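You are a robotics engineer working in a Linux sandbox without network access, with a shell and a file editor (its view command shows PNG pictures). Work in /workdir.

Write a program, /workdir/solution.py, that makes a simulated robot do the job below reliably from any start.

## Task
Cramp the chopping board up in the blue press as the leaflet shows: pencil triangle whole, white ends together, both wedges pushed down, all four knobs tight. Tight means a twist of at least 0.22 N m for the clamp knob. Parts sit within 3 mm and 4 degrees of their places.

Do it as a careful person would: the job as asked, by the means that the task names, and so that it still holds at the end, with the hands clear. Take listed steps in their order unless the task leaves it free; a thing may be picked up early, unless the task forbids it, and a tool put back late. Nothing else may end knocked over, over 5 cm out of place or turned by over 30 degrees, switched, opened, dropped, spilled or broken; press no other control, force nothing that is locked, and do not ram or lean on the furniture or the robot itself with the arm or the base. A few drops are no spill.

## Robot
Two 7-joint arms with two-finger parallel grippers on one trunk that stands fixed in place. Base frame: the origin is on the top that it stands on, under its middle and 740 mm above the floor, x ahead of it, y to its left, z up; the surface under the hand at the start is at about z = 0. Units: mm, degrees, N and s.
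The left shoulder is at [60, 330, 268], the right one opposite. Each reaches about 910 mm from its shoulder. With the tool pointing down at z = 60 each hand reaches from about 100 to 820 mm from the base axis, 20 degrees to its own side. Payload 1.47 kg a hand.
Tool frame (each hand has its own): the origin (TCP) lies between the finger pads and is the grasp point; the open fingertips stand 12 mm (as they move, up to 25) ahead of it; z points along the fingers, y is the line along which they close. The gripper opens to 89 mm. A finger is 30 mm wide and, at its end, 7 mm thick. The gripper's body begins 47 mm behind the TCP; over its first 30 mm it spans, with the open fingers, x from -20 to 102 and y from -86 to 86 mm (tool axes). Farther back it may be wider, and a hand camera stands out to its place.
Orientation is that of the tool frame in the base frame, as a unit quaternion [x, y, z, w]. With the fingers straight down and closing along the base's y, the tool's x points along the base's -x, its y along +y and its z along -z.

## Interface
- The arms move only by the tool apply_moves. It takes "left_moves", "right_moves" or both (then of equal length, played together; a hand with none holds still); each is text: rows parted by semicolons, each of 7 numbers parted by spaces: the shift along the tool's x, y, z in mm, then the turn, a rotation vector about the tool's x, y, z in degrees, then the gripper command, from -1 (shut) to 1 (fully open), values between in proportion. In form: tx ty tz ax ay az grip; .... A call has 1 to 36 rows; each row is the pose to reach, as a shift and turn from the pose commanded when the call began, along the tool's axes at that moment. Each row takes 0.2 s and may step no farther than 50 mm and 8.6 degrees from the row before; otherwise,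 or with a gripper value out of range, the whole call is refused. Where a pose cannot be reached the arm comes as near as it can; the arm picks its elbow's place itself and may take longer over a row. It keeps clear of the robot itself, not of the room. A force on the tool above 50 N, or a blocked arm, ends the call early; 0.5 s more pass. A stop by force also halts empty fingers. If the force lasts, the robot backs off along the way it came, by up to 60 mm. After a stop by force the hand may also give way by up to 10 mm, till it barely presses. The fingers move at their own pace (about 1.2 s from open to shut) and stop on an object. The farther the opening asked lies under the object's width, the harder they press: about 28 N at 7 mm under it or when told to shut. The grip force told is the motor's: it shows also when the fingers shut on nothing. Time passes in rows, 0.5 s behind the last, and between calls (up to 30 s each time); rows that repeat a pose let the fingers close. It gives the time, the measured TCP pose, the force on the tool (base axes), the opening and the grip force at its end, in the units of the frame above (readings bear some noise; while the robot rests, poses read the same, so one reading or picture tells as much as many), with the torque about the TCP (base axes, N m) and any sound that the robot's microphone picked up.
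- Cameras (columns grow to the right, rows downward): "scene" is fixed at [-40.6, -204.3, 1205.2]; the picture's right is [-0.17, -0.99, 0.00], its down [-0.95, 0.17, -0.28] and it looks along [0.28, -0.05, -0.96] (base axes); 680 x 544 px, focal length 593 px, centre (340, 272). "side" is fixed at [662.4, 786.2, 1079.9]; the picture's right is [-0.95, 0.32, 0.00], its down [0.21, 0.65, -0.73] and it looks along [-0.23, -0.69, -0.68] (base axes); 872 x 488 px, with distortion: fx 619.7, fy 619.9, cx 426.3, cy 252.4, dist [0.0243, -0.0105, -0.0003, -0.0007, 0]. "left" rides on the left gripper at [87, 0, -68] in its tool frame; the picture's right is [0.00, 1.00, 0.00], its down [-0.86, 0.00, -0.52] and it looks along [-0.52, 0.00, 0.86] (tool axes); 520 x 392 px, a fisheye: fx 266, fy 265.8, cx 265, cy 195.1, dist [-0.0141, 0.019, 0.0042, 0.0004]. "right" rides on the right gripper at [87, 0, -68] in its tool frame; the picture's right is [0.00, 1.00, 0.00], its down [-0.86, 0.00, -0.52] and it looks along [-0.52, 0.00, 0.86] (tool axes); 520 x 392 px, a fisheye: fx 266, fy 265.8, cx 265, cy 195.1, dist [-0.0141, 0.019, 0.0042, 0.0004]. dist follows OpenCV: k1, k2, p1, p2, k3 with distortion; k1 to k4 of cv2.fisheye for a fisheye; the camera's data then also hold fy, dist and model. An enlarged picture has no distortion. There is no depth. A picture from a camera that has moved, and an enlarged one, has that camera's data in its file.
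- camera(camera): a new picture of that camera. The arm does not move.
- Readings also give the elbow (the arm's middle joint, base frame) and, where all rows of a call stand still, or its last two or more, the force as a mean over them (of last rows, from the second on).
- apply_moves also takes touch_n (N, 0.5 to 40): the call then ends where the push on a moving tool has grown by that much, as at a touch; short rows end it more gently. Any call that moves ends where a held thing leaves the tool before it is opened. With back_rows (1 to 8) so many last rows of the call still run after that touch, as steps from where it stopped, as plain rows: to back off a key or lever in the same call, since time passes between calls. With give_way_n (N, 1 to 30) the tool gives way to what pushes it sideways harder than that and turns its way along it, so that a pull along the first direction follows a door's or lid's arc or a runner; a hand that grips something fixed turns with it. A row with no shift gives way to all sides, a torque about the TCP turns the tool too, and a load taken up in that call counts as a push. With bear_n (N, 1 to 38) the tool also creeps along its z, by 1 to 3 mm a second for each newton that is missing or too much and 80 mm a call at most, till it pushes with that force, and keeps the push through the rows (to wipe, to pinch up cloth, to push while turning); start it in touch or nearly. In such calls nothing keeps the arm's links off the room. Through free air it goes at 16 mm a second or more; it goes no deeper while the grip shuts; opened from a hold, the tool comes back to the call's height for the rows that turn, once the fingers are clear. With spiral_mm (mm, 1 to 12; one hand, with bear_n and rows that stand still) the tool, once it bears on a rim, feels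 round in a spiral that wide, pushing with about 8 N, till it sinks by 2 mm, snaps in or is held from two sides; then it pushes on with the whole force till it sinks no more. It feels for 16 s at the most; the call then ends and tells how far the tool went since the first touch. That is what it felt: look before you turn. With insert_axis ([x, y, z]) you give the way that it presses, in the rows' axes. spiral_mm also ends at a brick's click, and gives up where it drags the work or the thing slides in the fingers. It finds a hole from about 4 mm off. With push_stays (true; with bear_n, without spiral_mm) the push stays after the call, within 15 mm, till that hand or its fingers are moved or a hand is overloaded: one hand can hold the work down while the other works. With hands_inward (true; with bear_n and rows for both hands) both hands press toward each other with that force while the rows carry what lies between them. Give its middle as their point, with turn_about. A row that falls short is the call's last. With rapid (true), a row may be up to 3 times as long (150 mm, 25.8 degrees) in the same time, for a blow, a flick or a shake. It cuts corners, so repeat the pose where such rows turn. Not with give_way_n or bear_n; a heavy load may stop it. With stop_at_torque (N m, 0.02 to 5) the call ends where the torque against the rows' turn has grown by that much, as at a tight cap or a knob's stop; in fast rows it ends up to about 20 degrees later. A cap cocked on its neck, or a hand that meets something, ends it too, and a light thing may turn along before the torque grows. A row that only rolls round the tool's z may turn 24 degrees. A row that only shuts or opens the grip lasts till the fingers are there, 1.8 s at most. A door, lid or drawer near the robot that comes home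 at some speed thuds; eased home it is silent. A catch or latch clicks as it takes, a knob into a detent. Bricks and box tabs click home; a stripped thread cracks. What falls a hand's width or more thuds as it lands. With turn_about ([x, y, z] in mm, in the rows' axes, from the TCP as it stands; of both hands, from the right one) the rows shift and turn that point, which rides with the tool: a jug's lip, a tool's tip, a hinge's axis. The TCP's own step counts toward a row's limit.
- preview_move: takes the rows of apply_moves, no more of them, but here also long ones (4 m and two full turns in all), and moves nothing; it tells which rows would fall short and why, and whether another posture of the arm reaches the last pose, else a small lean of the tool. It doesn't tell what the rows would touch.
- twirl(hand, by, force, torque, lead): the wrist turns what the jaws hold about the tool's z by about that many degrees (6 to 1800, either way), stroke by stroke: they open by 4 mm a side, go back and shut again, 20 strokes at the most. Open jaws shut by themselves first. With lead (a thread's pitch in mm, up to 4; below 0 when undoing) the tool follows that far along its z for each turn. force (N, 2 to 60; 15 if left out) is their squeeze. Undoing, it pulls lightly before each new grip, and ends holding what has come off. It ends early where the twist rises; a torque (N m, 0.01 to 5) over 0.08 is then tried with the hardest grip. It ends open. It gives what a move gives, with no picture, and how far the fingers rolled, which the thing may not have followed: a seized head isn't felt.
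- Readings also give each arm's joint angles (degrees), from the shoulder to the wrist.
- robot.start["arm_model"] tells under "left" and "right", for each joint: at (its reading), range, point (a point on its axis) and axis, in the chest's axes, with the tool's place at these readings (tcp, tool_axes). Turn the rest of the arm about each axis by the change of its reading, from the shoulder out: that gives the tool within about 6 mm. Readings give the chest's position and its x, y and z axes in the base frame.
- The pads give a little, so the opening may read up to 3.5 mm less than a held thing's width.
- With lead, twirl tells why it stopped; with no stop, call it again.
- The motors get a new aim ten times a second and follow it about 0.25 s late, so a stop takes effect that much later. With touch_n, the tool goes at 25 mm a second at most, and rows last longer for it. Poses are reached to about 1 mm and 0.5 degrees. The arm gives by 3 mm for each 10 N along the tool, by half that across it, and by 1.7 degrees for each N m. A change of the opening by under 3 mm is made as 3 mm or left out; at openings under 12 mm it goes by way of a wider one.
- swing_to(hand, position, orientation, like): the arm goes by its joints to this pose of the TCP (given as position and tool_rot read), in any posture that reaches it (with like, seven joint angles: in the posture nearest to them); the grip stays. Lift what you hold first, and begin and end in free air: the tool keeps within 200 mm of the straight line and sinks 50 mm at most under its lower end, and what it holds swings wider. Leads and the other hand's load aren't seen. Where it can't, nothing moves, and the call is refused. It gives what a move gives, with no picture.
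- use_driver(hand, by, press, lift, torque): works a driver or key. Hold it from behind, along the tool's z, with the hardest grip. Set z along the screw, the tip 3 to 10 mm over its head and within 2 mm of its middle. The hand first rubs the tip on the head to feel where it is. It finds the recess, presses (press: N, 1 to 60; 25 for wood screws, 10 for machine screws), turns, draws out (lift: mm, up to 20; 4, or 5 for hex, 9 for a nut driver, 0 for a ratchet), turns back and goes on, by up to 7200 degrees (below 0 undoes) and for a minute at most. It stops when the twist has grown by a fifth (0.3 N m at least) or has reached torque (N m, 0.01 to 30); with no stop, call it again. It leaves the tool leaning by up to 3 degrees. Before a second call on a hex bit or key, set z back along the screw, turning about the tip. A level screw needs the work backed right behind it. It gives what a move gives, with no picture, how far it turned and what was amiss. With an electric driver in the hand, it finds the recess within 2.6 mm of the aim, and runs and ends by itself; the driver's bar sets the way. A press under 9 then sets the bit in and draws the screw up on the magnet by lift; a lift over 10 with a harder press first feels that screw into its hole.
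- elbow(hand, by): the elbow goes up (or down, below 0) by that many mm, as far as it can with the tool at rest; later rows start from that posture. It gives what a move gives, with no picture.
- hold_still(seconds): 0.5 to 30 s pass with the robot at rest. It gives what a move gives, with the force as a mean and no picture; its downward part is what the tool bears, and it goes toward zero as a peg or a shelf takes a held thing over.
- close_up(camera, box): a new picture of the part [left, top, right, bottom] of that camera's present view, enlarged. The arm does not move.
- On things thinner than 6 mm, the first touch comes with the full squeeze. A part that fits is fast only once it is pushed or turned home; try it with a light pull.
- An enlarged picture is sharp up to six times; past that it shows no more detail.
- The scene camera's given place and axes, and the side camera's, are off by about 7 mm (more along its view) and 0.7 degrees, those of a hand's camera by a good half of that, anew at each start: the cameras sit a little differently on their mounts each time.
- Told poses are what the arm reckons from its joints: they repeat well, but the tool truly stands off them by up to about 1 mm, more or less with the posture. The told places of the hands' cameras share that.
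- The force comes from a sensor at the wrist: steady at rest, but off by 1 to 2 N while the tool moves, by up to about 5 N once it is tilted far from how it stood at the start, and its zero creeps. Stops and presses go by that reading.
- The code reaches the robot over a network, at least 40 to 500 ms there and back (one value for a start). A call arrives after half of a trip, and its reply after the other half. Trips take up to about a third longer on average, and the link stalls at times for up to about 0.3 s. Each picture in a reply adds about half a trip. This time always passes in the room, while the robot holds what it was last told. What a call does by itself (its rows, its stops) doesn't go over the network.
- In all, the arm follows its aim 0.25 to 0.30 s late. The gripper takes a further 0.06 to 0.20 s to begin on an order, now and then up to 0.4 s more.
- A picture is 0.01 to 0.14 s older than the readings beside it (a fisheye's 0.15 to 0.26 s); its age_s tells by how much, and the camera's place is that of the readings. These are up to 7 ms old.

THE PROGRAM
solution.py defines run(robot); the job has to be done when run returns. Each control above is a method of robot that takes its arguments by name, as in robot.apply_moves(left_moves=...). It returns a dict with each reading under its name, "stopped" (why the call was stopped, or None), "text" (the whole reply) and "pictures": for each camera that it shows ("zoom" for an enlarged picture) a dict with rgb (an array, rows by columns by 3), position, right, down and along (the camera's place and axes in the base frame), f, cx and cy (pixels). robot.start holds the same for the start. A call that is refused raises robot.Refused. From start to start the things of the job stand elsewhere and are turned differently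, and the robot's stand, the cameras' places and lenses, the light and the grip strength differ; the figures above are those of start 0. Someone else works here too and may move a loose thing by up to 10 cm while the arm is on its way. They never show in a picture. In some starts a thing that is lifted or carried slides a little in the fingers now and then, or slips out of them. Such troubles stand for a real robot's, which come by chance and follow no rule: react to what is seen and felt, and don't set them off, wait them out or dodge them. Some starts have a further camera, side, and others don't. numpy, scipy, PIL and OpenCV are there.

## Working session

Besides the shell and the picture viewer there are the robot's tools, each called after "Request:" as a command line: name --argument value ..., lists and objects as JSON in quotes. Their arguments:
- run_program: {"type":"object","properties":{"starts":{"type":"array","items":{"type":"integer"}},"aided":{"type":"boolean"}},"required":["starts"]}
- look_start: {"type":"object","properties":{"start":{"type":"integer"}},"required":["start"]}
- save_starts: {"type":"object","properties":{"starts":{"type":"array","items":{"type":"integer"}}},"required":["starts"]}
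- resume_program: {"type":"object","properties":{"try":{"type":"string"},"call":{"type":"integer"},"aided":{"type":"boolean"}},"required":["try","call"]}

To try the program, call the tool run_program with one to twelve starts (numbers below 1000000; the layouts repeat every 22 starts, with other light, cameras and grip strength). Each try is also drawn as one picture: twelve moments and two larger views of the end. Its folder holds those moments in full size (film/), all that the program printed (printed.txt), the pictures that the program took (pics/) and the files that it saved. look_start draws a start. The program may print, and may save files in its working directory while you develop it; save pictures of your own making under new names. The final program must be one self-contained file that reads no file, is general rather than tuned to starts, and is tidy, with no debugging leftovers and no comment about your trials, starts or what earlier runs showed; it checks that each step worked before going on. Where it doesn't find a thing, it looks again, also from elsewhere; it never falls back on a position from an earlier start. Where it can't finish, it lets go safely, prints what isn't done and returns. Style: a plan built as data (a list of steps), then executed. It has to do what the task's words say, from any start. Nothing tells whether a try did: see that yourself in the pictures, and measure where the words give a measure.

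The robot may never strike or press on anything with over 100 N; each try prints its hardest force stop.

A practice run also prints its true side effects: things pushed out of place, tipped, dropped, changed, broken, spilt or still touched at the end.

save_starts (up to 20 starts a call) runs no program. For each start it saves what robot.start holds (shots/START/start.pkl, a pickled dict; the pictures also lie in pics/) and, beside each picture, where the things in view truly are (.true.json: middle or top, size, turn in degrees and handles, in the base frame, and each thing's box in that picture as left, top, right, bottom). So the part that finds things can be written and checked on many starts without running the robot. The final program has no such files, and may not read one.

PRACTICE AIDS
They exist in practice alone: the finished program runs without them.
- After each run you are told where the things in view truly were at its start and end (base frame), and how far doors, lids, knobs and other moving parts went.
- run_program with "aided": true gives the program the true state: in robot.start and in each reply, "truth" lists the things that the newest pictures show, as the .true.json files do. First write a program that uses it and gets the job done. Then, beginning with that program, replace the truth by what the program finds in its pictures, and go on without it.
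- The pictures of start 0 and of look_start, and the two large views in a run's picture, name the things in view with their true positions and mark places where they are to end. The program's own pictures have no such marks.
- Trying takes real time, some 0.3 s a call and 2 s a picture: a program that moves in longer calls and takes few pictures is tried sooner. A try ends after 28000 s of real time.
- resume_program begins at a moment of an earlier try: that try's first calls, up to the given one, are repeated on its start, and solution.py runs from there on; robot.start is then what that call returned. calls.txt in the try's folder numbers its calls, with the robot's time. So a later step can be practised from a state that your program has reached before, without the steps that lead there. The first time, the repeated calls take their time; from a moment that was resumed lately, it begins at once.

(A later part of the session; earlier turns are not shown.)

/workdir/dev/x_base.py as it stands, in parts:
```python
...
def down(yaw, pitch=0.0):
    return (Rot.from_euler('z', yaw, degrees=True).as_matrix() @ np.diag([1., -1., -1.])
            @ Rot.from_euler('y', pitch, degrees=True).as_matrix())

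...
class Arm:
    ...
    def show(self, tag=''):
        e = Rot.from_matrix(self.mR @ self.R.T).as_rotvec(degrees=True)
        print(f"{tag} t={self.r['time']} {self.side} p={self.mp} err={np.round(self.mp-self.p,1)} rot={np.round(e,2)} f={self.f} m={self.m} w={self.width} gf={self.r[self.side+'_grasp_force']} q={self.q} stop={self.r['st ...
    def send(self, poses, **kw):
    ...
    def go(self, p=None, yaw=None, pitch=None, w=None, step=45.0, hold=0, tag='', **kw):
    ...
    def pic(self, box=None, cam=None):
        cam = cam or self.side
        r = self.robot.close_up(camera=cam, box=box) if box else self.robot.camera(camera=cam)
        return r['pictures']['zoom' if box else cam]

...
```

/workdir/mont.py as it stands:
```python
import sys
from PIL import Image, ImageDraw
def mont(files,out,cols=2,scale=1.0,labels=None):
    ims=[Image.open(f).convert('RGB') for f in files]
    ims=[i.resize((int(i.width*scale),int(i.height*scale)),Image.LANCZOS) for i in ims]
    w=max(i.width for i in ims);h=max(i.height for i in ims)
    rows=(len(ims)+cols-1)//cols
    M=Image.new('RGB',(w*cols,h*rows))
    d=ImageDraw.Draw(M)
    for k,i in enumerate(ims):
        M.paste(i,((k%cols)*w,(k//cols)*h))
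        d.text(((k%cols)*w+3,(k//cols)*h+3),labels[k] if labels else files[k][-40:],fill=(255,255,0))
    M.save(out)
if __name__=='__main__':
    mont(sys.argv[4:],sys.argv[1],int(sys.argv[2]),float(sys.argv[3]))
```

View /workdir/v/m.png

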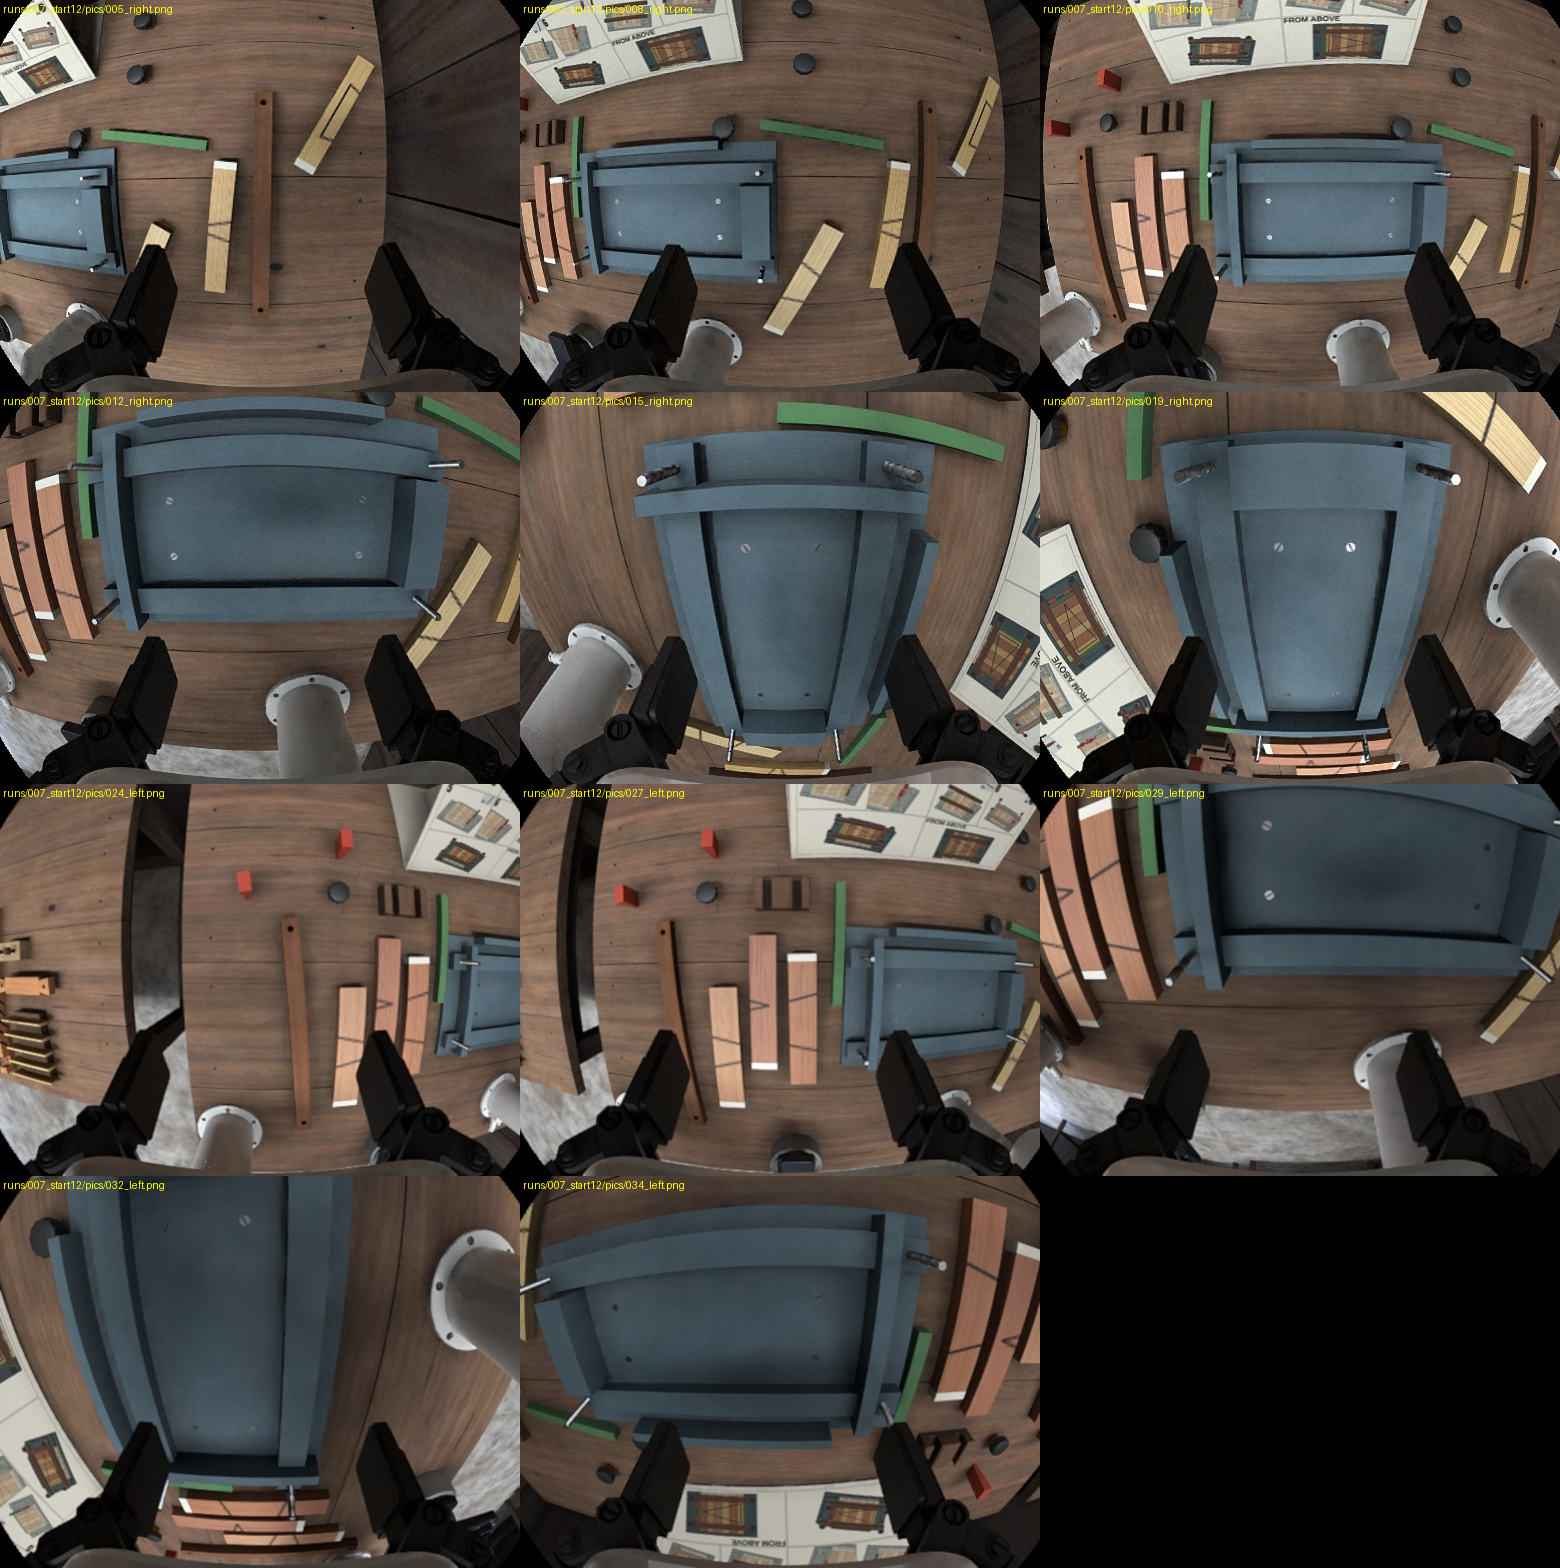

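```bash
cd /workdir && cat > dev/e5.py <<'EOF'
PX,PY=264.8,-271.0
def P(u,v,z): return np.array([PX+v,PY-u,z])
def tip(w): return float(np.interp(w,[0,10,18,28,35,45,55,70,89],[24.5,25.1,25.4,25.2,24.7,23.7,22,18.8,12.5]))
def grip(A,w):
    A.send([(A.p,A.R,w)]); A.show('grip')
def pick(A,c,psi,width,tipz,off=0,extra=16,pic=True):
    d=np.array([np.cos(np.radians(psi)),np.sin(np.radians(psi))])
    x,y=np.array(c)+off*d
    A.go([x,y,170],psi,w=width+extra,hold=3)
    if pic: A.pic()
    A.go([x,y,tipz+tip(width)+25]); A.go([x,y,tipz+tip(width)],touch_n=6,step=12)
    grip(A,0)
    A.go([x,y,170],hold=2)
    if pic: A.pic()
def raw(A,p,R,w,step=20,**kw):
    rv=Rot.from_matrix(A.R.T@R).as_rotvec(degrees=True)
    n=int(max(1,np.ceil(np.linalg.norm(p-A.p)/step),np.ceil(np.linalg.norm(rv)/8)))
    r=A.send([(A.p+(p-A.p)*k/n,A.R@Rot.from_rotvec(rv*k/n,degrees=True).as_matrix(),w) for k in range(1,n+1)],**kw)
    A.show('raw')
    if r['stopped']: A.p=A.mp.copy()
def lay(A,u0,width,tipz,off,gap):
    uc=u0+gap+width/2
    A.go(P(uc,off-1,170),0)
    A.go(P(uc,off-1,30+tipz+tip(width)+8),hold=2)
    A.go(P(uc,off-1,30+tipz+tip(width)-4),touch_n=3,step=4)
    grip(A,width+3)
    A.go(P(uc,off-1,110),hold=2);A.pic()
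def shove(A,u0,width,gap,top=50):
    # closed fingers from +u side
    A.go(P(u0+gap+width+16,0,110),0,w=0,hold=3)
    A.go(P(u0+gap+width+16,0,top-10+24.5),touch_n=5,step=15)
    A.go(P(u0+width+2,0,top-10+24.5),touch_n=5,step=4)
    print('shove end u',PY-A.mp[1]-(u0+width))
    A.go(A.p+[0,-4,0]);A.go(A.p+[0,0,60],hold=2);A.pic()
def shove1(A,u0,width,gap,top=50):
    # inner face of the +u finger, tool rolled
    R=Rot.from_euler('x',12,degrees=True).as_matrix()@down(0)
    w=80;loc=np.array([0,w/2,tip(w)])
    at=lambda u,z:P(u,0,z)-R@loc
    raw(A,at(u0+gap+width+2.5,75),R,w)
    grip(A,w);A.pic()
    raw(A,at(u0+gap+width+2.5,top-6),R,w,step=8,touch_n=5)
    raw(A,at(u0+width-4,top-6),R,w,step=4,touch_n=5)
    print('shove1 end u',PY-(A.mp+A.mR@loc)[1]-(u0+width))
    raw(A,A.p+[0,-2,0],R,w);raw(A,A.p+[0,0,50],R,w);raw(A,A.p,down(0),w);A.go(hold=2);A.pic()
def run(robot):
    L, R = Arm(robot, 'left'), Arm(robot, 'right')
    L.go([300,400,330])
    R.go([330,-620,330],-90)
    pick(R,(437,-165),-109,16,5,10)
    lay(R,-142,16,5,10,15);shove(R,-142,16,15,48)
    u=-126
    for k,(c,psi,w) in enumerate([((238,-575),-166,34),((241,-19),176,44),((214,-490),-4,38),((247,131),0,46),((265,-664),-177,36),((259,49),-1,42)]):
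        pick(R,c,psi,w,8,20)
        lay(R,u,w,8,20,14)
        (shove if k<2 else shove1)(R,u,w,14)
        u+=w
    pick(R,(441,-428),-71,16,11,10)
    R.go(P(126,10,170),0);R.go(P(126,10,30+11+25.4+20),hold=2);R.pic()
    R.go(P(126,10,30+11+25.4+7),touch_n=3,step=4)
    grip(R,19)
    R.go(P(126,10,110),hold=2);R.pic()
    shove1(R,114,16,1,48)
    R.go(P(0,0,250),0,20,hold=3);R.pic()
    print('\n'*3000)
EOF
cat dev/x_base.py dev/e5.py > solution.py
```

```text
(no output)
```

Request:
run_program --starts '[0]'

```text
start 0: the program ran to its end; ended at 244 s after 183 calls; force stops 0; side effects: none; picture: runs/008_start0/film.png
truly, at the start (base frame, mm): marked stave middle [238.0, -575.0, 10.0], turned 104.0 degrees; marked stave middle [241.0, -19.0, 10.0], turned 86.0 degrees; marked stave middle [214.0, -490.0, 10.0], turned -94.0 degrees; marked stave middle [247.0, 131.0, 10.0], turned -90.0 degrees; marked stave middle [265.0, -664.0, 10.0], turned 93.0 degrees; marked stave middle [259.0, 49.0, 10.0], turned -91.0 degrees; green packing strip middle [437.0, -165.0, 9.0], turned -19.0 degrees; clamping bar middle [297.0, 191.0, 11.0], turned -2.0 degrees; red wedge middle [589.0, 13.0, 30.0], turned 21.0 degrees; green packing strip middle [441.0, -428.0, 9.0], turned 19.0 degrees; clamping bar middle [485.0, -821.0, 11.0], turned -174.0 degrees; red wedge middle [327.0, 264.0, 30.0], turned -160.0 degrees; clamp knob middle [425.0, -747.0, 15.0], turned 9.0 degrees; clamp knob middle [531.0, -565.0, 15.0], turned 93.0 degrees; clamp knob middle [556.0, -679.0, 15.0], turned -150.0 degrees; clamp knob middle [426.0, 126.0, 15.0], turned -119.0 degrees
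truly, at the end (base frame, mm): marked stave middle [264.0, -161.0, 40.0], turned -90.0 degrees; marked stave middle [262.0, -200.0, 40.0], turned -90.0 degrees; marked stave middle [214.0, -490.0, 10.0], turned -94.0 degrees; marked stave middle [264.0, -280.0, 40.0], turned -90.0 degrees; marked stave middle [263.0, -321.0, 40.0], turned -90.0 degrees; marked stave middle [265.0, -360.0, 40.0], turned -90.0 degrees; green packing strip middle [263.0, -136.0, 39.0], turned 90.0 degrees; clamping bar middle [297.0, 191.0, 11.0], turned -2.0 degrees; red wedge middle [589.0, 13.0, 30.0], turned 21.0 degrees; green packing strip middle [263.0, -389.0, 39.0], turned 90.0 degrees; clamping bar middle [485.0, -821.0, 11.0], turned -174.0 degrees; red wedge middle [327.0, 264.0, 30.0], turned -160.0 degrees; clamp knob middle [425.0, -747.0, 15.0], turned 9.0 degrees; clamp knob middle [531.0, -565.0, 15.0], turned 93.0 degrees; clamp knob middle [556.0, -679.0, 15.0], turned -150.0 degrees; clamp knob middle [426.0, 126.0, 15.0], turned -119.0 degrees
```

```bash
cd /workdir && grep -v '^$' runs/008_start0/printed.txt | cut -c1-210 | sed -e 's/pics=.*//' -e 's/ rot=[^f]*f=/ f=/' | awk 'NR>=36 && NR<=125' | cut -c1-200; ls runs/008_start0/pics | grep png | tr '\n' ' '
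```

```text
 t=60.3 right p=[ 264.  -208.9   64. ] err=[-0.8  0.1 -0.5] f=[-0.4 -0.1  0. ] m=[ 0.02 -0.08  0.  ] w=0.0 gf=20.8 q=[  2.4 -33.7  37.9 173.2  32.4  39.1   9.2] stop=None 
    ["right joints allow a turn about the tool's z of: [40.0, -250.0]"]
 t=62.1 right p=[ 264.6 -191.1   65. ] err=[ -0.2 -10.1   0.5] f=[ 0.4 -1.6  0.3] m=[-0.01 -0.08 -0.01] w=0.0 gf=20.6 q=[  2.9 -31.6  40.2 171.3  32.6  38.3  12.2] stop=stopped in row 6 
    ["right joints allow a turn about the tool's z of: [70.0, -250.0]", "stopped in row 6 (right hand): the force on the tool changed by as much as was asked; the commanded pose now lies on the row's 
shove end u 12.099999999999994
 t=62.9 right p=[ 263.5 -195.1   64.8] err=[-1.1  0.  -0.2] f=[-0.1 -0.1 -0.1] m=[ 0.01 -0.02  0.  ] w=0.0 gf=20.9 q=[  3.1 -32.2  39.5 171.9  32.6  38.6  11.6] stop=None 
 t=64.3 right p=[ 263.8 -195.5  124.6] err=[-0.8 -0.4 -0.4] f=[-0.3  0.1 -0.3] m=[-0.01 -0.06 -0.01] w=0.0 gf=21.1 q=[  3.8 -45.5  33.  167.6  27.8  56.   12.1] stop=None 
 t=70.7 right p=[220.4 -17.6 169.5] err=[-0.6  0.  -0.5] f=[-0.2  0.1  0. ] m=[-0.02 -0.05  0.01] w=59.5 gf=0.0 q=[  44.9  -19.6   17.4  146.     7.1   52.9 -119. ] stop=None 
 t=72.0 right p=[220.4 -17.3  56. ] err=[-0.6  0.3 -0.8] f=[-0.2  0.2 -0.1] m=[-0.03 -0.04  0.01] w=59.5 gf=0.0 q=[  43.3   -2.6   19.9  153.     1.7   29.5 -114.4] stop=None 
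 t=73.6 right p=[220.2 -17.3  31.2] err=[-0.8  0.3 -0.6] f=[-0.4  0.   0.2] m=[ 0.   -0.07  0.  ] w=59.5 gf=0.0 q=[  42.9    2.4   19.7  153.5   -2.2   24.1 -111.5] stop=None 
    ["right joints allow a turn about the tool's z of: [280.0, -60.0]"]
grip t=75.5 right p=[220.  -17.6  30.9] err=[-1.   0.  -0.9] f=[-0.4 -0.8  1.2] m=[ 0.01 -0.1  -0.02] w=44.2 gf=27.2 q=[  42.9    2.5   19.6  153.6   -2.2   24.1 -111.5] stop=None 
 t=77.3 right p=[220.5 -18.1 169.7] err=[-0.5 -0.5 -0.3] f=[-0.4 -0.1 -1.5] m=[ 0.01 -0.04  0.  ] w=44.2 gf=27.5 q=[  44.3  -19.7   18.   146.     7.5   53.1 -119.3] stop=None 
 t=83.0 right p=[ 283.5 -215.   169.5] err=[-0.3  0.  -0.5] f=[-0.4  0.1 -1.1] m=[-0.02 -0.09  0.  ] w=44.2 gf=26.8 q=[ -1.6 -47.7  27.6 161.6  22.4  64.4   7.9] stop=None 
 t=84.6 right p=[ 282.9 -214.5   69.2] err=[-0.9  0.5 -0.6] f=[-0.4  0.2 -1. ] m=[-0.02 -0.09  0.01] w=44.2 gf=27.5 q=[ -2.  -30.8  36.9 170.6  29.4  38.7   7.1] stop=None 
 t=86.0 right p=[ 283.2 -214.9   60.9] err=[-0.6  0.1  3.1] f=[-0.3  0.1 -0.6] m=[ 0.   -0.09  0.01] w=44.2 gf=27.7 q=[ -2.3 -28.3  37.7 170.9  29.5  35.9   7.2] stop=stopped in row 3 (r
    ["right joints allow a turn about the tool's z of: [100.0, -250.0]", "stopped in row 3 (right hand): the force on the tool changed by as much as was asked; the commanded pose now lies on the row's
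grip t=87.3 right p=[ 283.3 -215.2   60.9] err=[ 0.1 -0.3  0. ] f=[ 0.9 -2.3  0.4] m=[-0.02 -0.03 -0.03] w=47.4 gf=0.0 q=[ -2.4 -28.3  37.6 170.9  29.5  35.8   7.2] stop=None 
 t=88.7 right p=[ 283.2 -215.2  110.1] err=[-0.6 -0.2  0.1] f=[-0.3 -0.2  0.1] m=[ 0.02 -0.05  0.  ] w=47.4 gf=0.1 q=[ -1.2 -40.   32.7 167.8  26.7  50.5   7.3] stop=None 
 t=90.2 right p=[ 264.8 -252.9  110.2] err=[0.  0.1 0.2] f=[-0.3  0.1  0.2] m=[-0.01 -0.05  0.01] w=0.0 gf=22.9 q=[ -1.  -49.3  27.  173.4  24.5  55.2   2.7] stop=None 
 t=92.7 right p=[ 265.  -253.    64.4] err=[ 0.2  0.  -0.1] f=[-0.5  0.   0.2] m=[ 0.01 -0.08  0.01] w=0.0 gf=22.6 q=[ -0.2 -37.8  30.5 176.8  28.1  40.5   2.4] stop=None 
    ["right joints allow a turn about the tool's z of: [20.0, -240.0]"]
 t=94.5 right p=[ 265.4 -234.9   64.3] err=[ 0.6 -9.9 -0.2] f=[ 0.5 -1.7  0.6] m=[-0.04 -0.1   0.  ] w=0.0 gf=22.9 q=[  1.6 -35.9  32.8 175.5  29.3  39.7   5.7] stop=stopped in row 7 (ri
    ["right joints allow a turn about the tool's z of: [30.0, -240.0]", "stopped in row 7 (right hand): the force on the tool changed by as much as was asked; the commanded pose now lies on the row's 
shove end u 11.900000000000006
 t=95.4 right p=[ 264.7 -239.    63.8] err=[-0.7 -0.1 -0.5] f=[-0.3  0.2  0.1] m=[-0.03 -0.06  0.01] w=0.0 gf=22.7 q=[  1.3 -36.2  32.2 175.8  29.1  39.8   4.9] stop=None 
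 t=96.8 right p=[ 264.7 -238.7  125. ] err=[-0.7  0.2  0.7] f=[-0.5  0.5  0. ] m=[-0.07 -0.09  0.  ] w=0.0 gf=22.5 q=[  0.9 -50.1  26.9 171.   23.8  58.1   5.7] stop=None 
 t=99.3 right p=[ 233.3 -491.8  169.9] err=[-0.7 -0.4 -0.1] f=[-0.3  0.1  0. ] m=[-0.01 -0.05  0.  ] w=54.1 gf=0.0 q=[-33.  -47.5  -9.6 164.4  -8.2  63.1 -32. ] stop=None 
 t=100.7 right p=[ 233.3 -492.1   61.9] err=[-0.7 -0.7  4.5] f=[-4.9  0.1 12.2] m=[ 0.46 -0.06  0.13] w=54.7 gf=2.5 q=[-33.1 -28.3 -13.6 174.  -10.9  34.7 -32.4] stop=None 
 t=101.7 right p=[ 233.5 -491.6   61.9] err=[-0.5 -0.2 29.5] f=[-1.   0.5  3.4] m=[ 0.13 -0.06  0.05] w=54.4 gf=0.9 q=[-33.  -28.3 -13.8 174.  -10.7  34.8 -32.4] stop=stopped in row 1 (righ
    ["right joints allow a turn about the tool's z of: [240.0, -180.0]", "stopped in row 1 (right hand): the force on the tool changed by as much as was asked; the commanded pose now lies on the row's
grip t=103.3 right p=[ 233.3 -491.6   61.5] err=[-0.2  0.  -0.4] f=[-0.6  0.2  0. ] m=[-0.03 -0.1   0.01] w=0.0 gf=22.7 q=[-33.3 -28.7 -13.4 174.5 -11.1  34.1 -32. ] stop=None 
 t=104.9 right p=[ 234.  -491.1  169.7] err=[ 0.   0.3 -0.3] f=[-0.4  0.2  0.1] m=[-0.03 -0.07  0.  ] w=0.0 gf=22.9 q=[-32.3 -47.5 -10.3 164.4  -8.5  63.  -31.4] stop=None 
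 t=106.8 right p=[ 283.3 -255.6  169.7] err=[-0.5  0.4 -0.3] f=[-0.5  0.2 -0.2] m=[-0.01 -0.09  0.  ] w=0.0 gf=22.9 q=[ -5.1 -50.6  22.6 163.9  19.   65.8   1.4] stop=None 
 t=108.4 right p=[ 283.  -255.8   70.2] err=[-0.8  0.2 -0.2] f=[-0.2  0.   0.1] m=[ 0.   -0.04  0.01] w=0.0 gf=22.5 q=[ -3.3 -33.9  28.9 173.8  25.2  39.4   1.2] stop=None 
 t=109.8 right p=[ 283.6 -256.    57.8] err=[-0.2  0.  -0.6] f=[-0.5  0.   0.1] m=[ 0.   -0.08  0.01] w=0.0 gf=22.7 q=[ -3.5 -30.1  29.7 174.3  25.7  35.1   1.2] stop=None 
    ["right joints allow a turn about the tool's z of: [60.0, -240.0]"]
grip t=111.4 right p=[ 283.6 -256.4   57.8] err=[-0.2 -0.4 -0.6] f=[-0.3 -1.9  0.4] m=[-0.03 -0.09  0.  ] w=40.3 gf=0.0 q=[ -3.6 -30.1  29.7 174.3  25.6  35.1   1.2] stop=None 
 t=112.8 right p=[ 283.6 -256.4  109.5] err=[-0.2 -0.4 -0.5] f=[-0.6  0.1  0.1] m=[-0.01 -0.1   0.  ] w=40.6 gf=0.1 q=[ -4.5 -43.3  27.1 170.8  23.5  51.6   0.7] stop=None 
raw t=113.9 right p=[ 264.6 -241.3   98.1] err=[-0.2  0.3 -0.4] f=[-0.1  0.   0.3] m=[ 0.   -0.02  0.01] w=79.7 gf=0.1 q=[  0.9 -46.8  17.7 176.7  32.4  50.6  -8. ] stop=None 
grip t=114.7 right p=[ 264.6 -241.4   98.1] err=[-0.2  0.2 -0.4] f=[-0.2  0.   0.4] m=[ 0.   -0.04  0.  ] w=79.7 gf=0.0 q=[  0.9 -46.8  17.7 176.6  32.3  50.6  -7.9] stop=None 
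raw t=116.7 right p=[ 264.4 -241.4   67.2] err=[-0.4  0.2 -0.3] f=[ 0.1 -0.3  0.6] m=[ 0.03 -0.01  0.02] w=79.7 gf=0.1 q=[  3.2 -38.1  18.5 178.6  36.5  40.3 -10.6] stop=None 
raw t=118.5 right p=[ 264.8 -220.6   67.5] err=[0.  0.5 0. ] f=[-0.1 -0.1  0.1] m=[ 0.01 -0.03  0.  ] w=79.7 gf=0.1 q=[  6.5 -36.1  21.2 177.4  39.1  38.5  -7.2] stop=None 
shove1 end u -4.466775784987988
raw t=119.3 right p=[ 264.7 -223.    67.3] err=[-0.1  0.1 -0.2] f=[ 0.1 -0.1  0.2] m=[0.01 0.01 0.01] w=79.7 gf=0.1 q=[  6.2 -36.4  20.8 177.6  38.9  38.7  -7.6] stop=None 
raw t=120.5 right p=[ 264.2 -223.6  117.4] err=[-0.6 -0.5 -0.1] f=[-0.5 -0.3  0.1] m=[ 0.04 -0.08 -0.01] w=79.7 gf=0.1 q=[  3.2 -49.4  18.6 174.3  31.8  54.5  -3.1] stop=None 
raw t=121.5 right p=[ 264.5 -223.4  117.3] err=[-0.3 -0.3 -0.2] f=[-0.2 -0.2  0.3] m=[ 0.04 -0.03  0.  ] w=79.7 gf=0.2 q=[  2.3 -47.2  29.7 170.6  25.9  55.5   7.9] stop=None 
 t=122.7 right p=[ 264.5 -223.5  117.4] err=[-0.3 -0.4 -0.1] f=[-0.2 -0.1  0.3] m=[ 0.02 -0.04  0.  ] w=79.7 gf=0.0 q=[  2.3 -47.2  29.5 170.6  26.   55.5   7.8] stop=None 
 t=125.8 right p=[267.2 131.2 170. ] err=[0.2 0.2 0. ] f=[-0.5  0.2 -0.1] m=[-0.03 -0.09  0.  ] w=61.4 gf=0.0 q=[  6.1  22.1  65.6 113.5 -23.4  59.1  82.4] stop=None 
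 t=127.2 right p=[266.2 131.4  56.1] err=[-0.8  0.4 -0.4] f=[-0.3  0.2  0.3] m=[-0.02 -0.05  0.  ] w=61.4 gf=0.0 q=[ 16.3  33.8  52.7 118.  -37.2  46.6  91.2] stop=None 
 t=128.9 right p=[267.1 130.8  31.2] err=[ 0.1 -0.2 -0.3] f=[0.1 0.  0.2] m=[0.   0.02 0.01] w=61.4 gf=0.1 q=[ 18.6  36.4  49.3 118.1 -40.2  43.9  93. ] stop=None 
    ["right joints allow a turn about the tool's z of: [140.0, -280.0]"]
grip t=130.8 right p=[267.  130.8  31.3] err=[ 0.  -0.2 -0.2] f=[-0.2  0.   0.1] m=[-0.04 -0.14  0.  ] w=46.1 gf=27.5 q=[ 18.7  36.3  49.3 118.1 -40.2  43.9  93. ] stop=None 
 t=132.6 right p=[267.1 131.1 169.6] err=[ 0.1  0.1 -0.4] f=[-0.3  0.  -1.6] m=[ 0.   -0.07  0.  ] w=46.1 gf=27.6 q=[  6.4  22.1  65.4 113.5 -23.4  59.1  82.4] stop=None 
 t=135.6 right p=[ 282.6 -297.5  169.2] err=[-1.2  0.5 -0.8] f=[-0.1 -0.2 -1.1] m=[ 0.03 -0.05  0.  ] w=46.1 gf=26.9 q=[ -7.8 -52.3  15.8 166.   13.5  65.8  -3.7] stop=None 
 t=137.2 right p=[ 283.2 -297.9   68.9] err=[-0.6  0.1 -0.6] f=[-0.1 -0.1 -0.8] m=[ 0.01 -0.05  0.  ] w=46.1 gf=27.6 q=[ -5.9 -35.3  20.1 176.1  18.2  38.9  -3.7] stop=None 
 t=138.7 right p=[ 284.1 -297.6   61.2] err=[0.3 0.4 3.7] f=[-0.7 -0.3  0.3] m=[ 0.03 -0.15  0.  ] w=46.1 gf=27.2 q=[ -6.  -32.7  20.4 176.3  18.4  36.2  -3.7] stop=stopped in row 4 (rig
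    ["right joints allow a turn about the tool's z of: [90.0, -230.0]", "stopped in row 4 (right hand): the force on the tool changed by as much as was asked; the commanded pose now lies on the row's 
grip t=140.1 right p=[ 284.2 -297.6   61.1] err=[ 0.1  0.  -0.1] f=[-0.3  0.1 -0.1] m=[-0.01 -0.05  0.01] w=48.3 gf=0.1 q=[ -6.  -32.7  20.4 176.3  18.4  36.1  -3.7] stop=None 
 t=141.5 right p=[ 283.4 -298.3  110.2] err=[-0.4 -0.3  0.2] f=[-0.3 -0.3  0.4] m=[ 0.06 -0.05 -0.01] w=48.3 gf=0.0 q=[ -6.3 -44.8  17.8 172.9  15.8  51.6  -3.4] stop=None 
raw t=142.6 right p=[ 264.4 -287.6   98.8] err=[-0.4 -0.   0.3] f=[ 0.1 -0.4  0.3] m=[0.05 0.01 0.01] w=80.3 gf=0.0 q=[ -4.  -48.5   6.8 177.9  22.   52.2 -13.5] stop=None 
grip t=143.5 right p=[ 264.5 -288.    98.8] err=[-0.3 -0.4  0.3] f=[ 0.  -0.3  0. ] m=[ 0.04 -0.01  0.01] w=80.3 gf=0.0 q=[ -4.1 -48.4   6.9 177.8  22.   52.2 -13.5] stop=None 
raw t=145.5 right p=[ 264.4 -287.6   67.7] err=[-0.4 -0.   0.2] f=[-0.1  0.2  0.2] m=[-0.03 -0.02  0.  ] w=80.3 gf=0.0 q=[ -1.8 -40.3   6.6 180.1  24.9  41.8 -15.8] stop=None 
raw t=147.3 right p=[ 264.7 -266.9   67.2] err=[-0.1  0.2 -0.3] f=[ 0.  -0.5  0.4] m=[0.02 0.01 0.01] w=80.3 gf=0.2 q=[  2.5 -39.4   9.3 179.9  28.   40.3 -12. ] stop=None 
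shove1 end u -4.166593809006031
raw t=148.1 right p=[ 264.6 -269.4   67.3] err=[-0.2 -0.3 -0.2] f=[ 0.1 -0.1 -0.4] m=[0.03 0.01 0.  ] w=80.3 gf=0.0 q=[  2.1 -39.7   8.9 180.   27.6  40.6 -12.4] stop=None 
raw t=149.3 right p=[ 263.8 -269.7  117.8] err=[-1.  -0.6  0.3] f=[0.1 0.2 0.3] m=[-0.04  0.    0.01] w=80.3 gf=0.0 q=[ -1.2 -51.9   8.4 175.9  22.4  56.9  -8.5] stop=None 
raw t=150.4 right p=[ 264.9 -268.7  118.1] err=[0.1 0.4 0.6] f=[-0.1  0.1  0. ] m=[-0.01 -0.03  0.01] w=80.3 gf=0.1 q=[ 1.000e-01 -5.100e+01  2.020e+01  1.738e+02  1.860e+01  5.680e+01
  2.700e+00] stop=None 
 t=151.6 right p=[ 264.9 -268.9  118.1] err=[0.1 0.2 0.6] f=[-0.4  0.3  0.1] m=[-0.05 -0.06  0.  ] w=80.3 gf=0.0 q=[ 1.000e-01 -5.100e+01  2.010e+01  1.738e+02  1.870e+01  5.680e+01
  2.600e+00] stop=None 
 t=158.2 right p=[ 245.  -665.5  170.2] err=[-0.  -0.5  0.2] f=[-0.4 -0.2  0. ] m=[ 0.03 -0.07  0.  ] w=52.5 gf=0.1 q=[-82.3 -13.2  20.6 140.    5.7  52.4 111.2] stop=None 
 t=159.5 right p=[ 245.1 -665.1   57.5] err=[ 0.1 -0.1 -0.1] f=[-0.7  0.   0.4] m=[ 0.  -0.1  0. ] w=52.5 gf=0.0 q=[-81.8   2.6  20.6 146.7  -2.   31.  117.3] stop=None 
 t=161.1 right p=[ 244.6 -665.4   32.6] err=[-0.4 -0.4  0. ] f=[-0.3  0.   0.4] m=[ 0.01 -0.06  0.01] w=52.5 gf=0.0 q=[-81.1   7.1  19.3 147.1  -5.5  26.2 119.8] stop=None 
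    ["right joints allow a turn about the tool's z of: [60.0, -340.0]"]
grip t=162.5 right p=[ 244.6 -665.2   32.5] err=[-0.4 -0.2 -0.1] f=[-0.3  0.7  0.8] m=[-0.02 -0.28  0.08] w=35.8 gf=28.1 q=[-81.1   7.1  19.3 147.2  -5.6  26.2 119.9] stop=None 
 t=164.3 right p=[ 244.4 -665.2  170.5] err=[-0.6 -0.2  0.5] f=[-0.2 -0.3 -0.8] m=[ 0.05 -0.01  0.  ] w=35.8 gf=28.0 q=[-84.4 -13.5  22.7 140.1   6.3  52.5 110.7] stop=None 
 t=170.2 right p=[ 282.9 -339.   170.3] err=[-0.9  0.   0.3] f=[-0.3 -0.1 -0.5] m=[ 0.02 -0.09  0.  ] w=35.8 gf=27.8 q=[-15.8 -52.8  13.1 166.3  11.4  65.9 -12.6] stop=None 
 t=171.8 right p=[ 282.9 -339.2   71.8] err=[-0.9 -0.2  1.2] f=[-0.1 -0.4  0.8] m=[0.04 0.05 0.03] w=35.8 gf=27.6 q=[-14.1 -36.1  16.5 176.2  15.1  40.1 -12.5] stop=None 
 t=173.1 right p=[ 283.9 -339.1   66.4] err=[ 0.1 -0.1  7.8] f=[ 0.2 -0.1  1.3] m=[0.06 0.17 0.  ] w=35.8 gf=27.6 q=[-14.1 -34.3  16.7 176.3  15.2  38.2 -12.3] stop=stopped in row 3 (right 
    ["right joints allow a turn about the tool's z of: [100.0, -220.0]", "stopped in row 3 (right hand): the force on the tool changed by as much as was asked; the commanded pose now lies on the row's
grip t=174.4 right p=[ 283.8 -339.1   66.3] err=[-0.1  0.  -0.1] f=[-0.4  0.   0.3] m=[ 0.01 -0.06  0.  ] w=39.0 gf=0.0 q=[-13.9 -34.8  16.7 176.8  15.4  37.8 -12.3] stop=None 
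 t=175.6 right p=[ 283.4 -339.1  110.1] err=[-0.4 -0.1  0.1] f=[-0.5 -0.2  0. ] m=[ 0.03 -0.08  0.  ] w=39.0 gf=0.1 q=[-14.2 -45.2  14.9 173.4  13.3  51.4 -12. ] stop=None 
raw t=176.7 right p=[ 264.3 -323.4   98.3] err=[-0.5  0.2 -0.2] f=[-0.1 -0.5  0.1] m=[ 0.07 -0.02  0.01] w=79.4 gf=0.0 q=[-12.5 -46.9   4.4 176.9  18.9  53.4 -21.4] stop=None 
grip t=177.5 right p=[ 264.5 -323.3   98.5] err=[-0.3  0.3  0. ] f=[ 0.2 -0.4  0.1] m=[0.06 0.01 0.01] w=79.4 gf=0.1 q=[-12.5 -46.9   4.5 176.9  18.9  53.4 -21.3] stop=None 
raw t=179.5 right p=[ 264.5 -323.7   67.3] err=[-0.3 -0.1 -0.2] f=[-0.2 -0.1  0.4] m=[ 0.   -0.04  0.01] w=79.4 gf=0.0 q=[-10.5 -39.    4.1 179.2  21.3  43.3 -23.5] stop=None 
raw t=181.3 right p=[ 264.2 -303.4   67.4] err=[-0.6 -0.3 -0.1] f=[-0.1 -0.9  0.6] m=[0.03 0.   0.01] w=79.7 gf=0.3 q=[ -6.3 -40.    6.8 179.8  24.2  42.8 -19.5] stop=None 
shove1 end u -3.66657505617502
raw t=182.1 right p=[ 264.  -305.3   67.5] err=[-0.8 -0.2  0. ] f=[-0.1  0.1  0.3] m=[-0.02 -0.02  0.  ] w=79.4 gf=0.1 q=[ -6.7 -40.1   6.4 179.8  23.9  42.9 -19.9] stop=None 
raw t=183.3 right p=[ 264.3 -305.2  117.5] err=[-0.5 -0.1  0. ] f=[ 0.1 -0.3  0. ] m=[0.05 0.01 0.01] w=79.4 gf=0.1 q=[ -9.4 -51.7   6.  175.6  19.5  58.5 -16.4] stop=None 
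000_left.png 000_right.png 000_scene.png 000_side.png 005_right.png 011_right.png 019_right.png 026_right.png 030_right.png 036_right.png 045_right.png 052_right.png 056_right.png 062_right.png 071_right.png 078_right.png 081_right.png 087_right.png 094_right.png 097_right.png 105_right.png 108_right.png 114_right.png 121_right.png 124_right.png 132_right.png 136_right.png 141_right.png 149_right.png 152_right.png 160_right.png 162_right.png 168_right.png 175_right.png 178_right.png 186_right.png 188_right.png 194_right.png 197_right.png 201_right.png 204_right.png 212_right.png 214_right.png 
```

View /workdir/runs/008_start0/film.png

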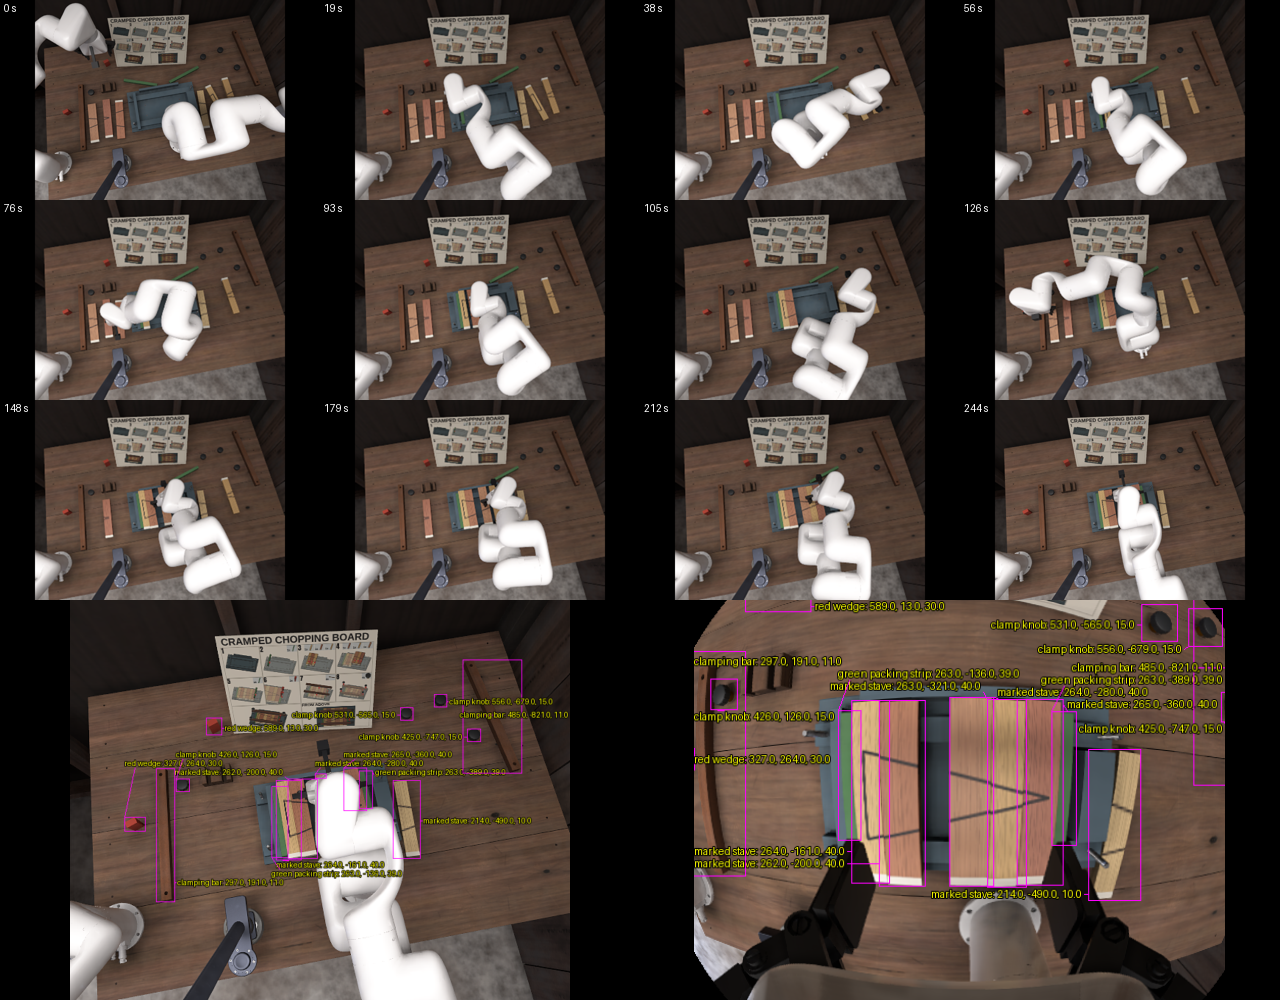

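```bash
cd /workdir && python3 - <<'EOF'
s=open('dev/e5.py').read()
s=s.replace("pick(R,c,psi,w,8,20)","pick(R,c,psi,w,8,20,extra=16 if w!=38 else 5)").replace("(214,-490),-4","(214,-490.5),-4")
s=s.replace("    print('\\n'*3000)\n","""    for (c,psi),v in zip([((589,13),21),((327,264),20)],(34,-34)):
        R.go(R.p+[0,0,1e-3],pitch=0)
        pick(R,c,psi,30,42)
        R.go(P(100,v,220),-90,-4.76)
        ax=R.R[:,2];bot=lambda u,z:P(u,v,z)-ax*(42+25.1)
        R.go(bot(137.5,62),hold=3);R.pic();R.pic([165,130,365,330])
        R.go(bot(134.2,22),touch_n=6,step=4);R.pic()
        grip(R,44);R.go(R.p-ax*70,hold=2);R.pic()
    for v in (34,-34,34,-34):
        R.go(P(139,v,140),-90,0,w=0,hold=3)
        R.go(P(139,v,90),touch_n=3,step=8)
        R.go(hold=14,bear_n=30)
        R.go(R.p+[0,0,30])
    R.go(P(40,0,200),-90,0,w=89,hold=3);R.pic()
    print('\\n'*3000)
""")
open('dev/e5.py','w').write(s)
EOF
cat dev/x_base.py dev/e5.py > solution.py; python3 mont.py v/m.png 3 1.0 runs/008_start0/pics/{005,011,019,030,036,124,132,194,197,201,204,212}_right.png
```

```text
(no output)
```

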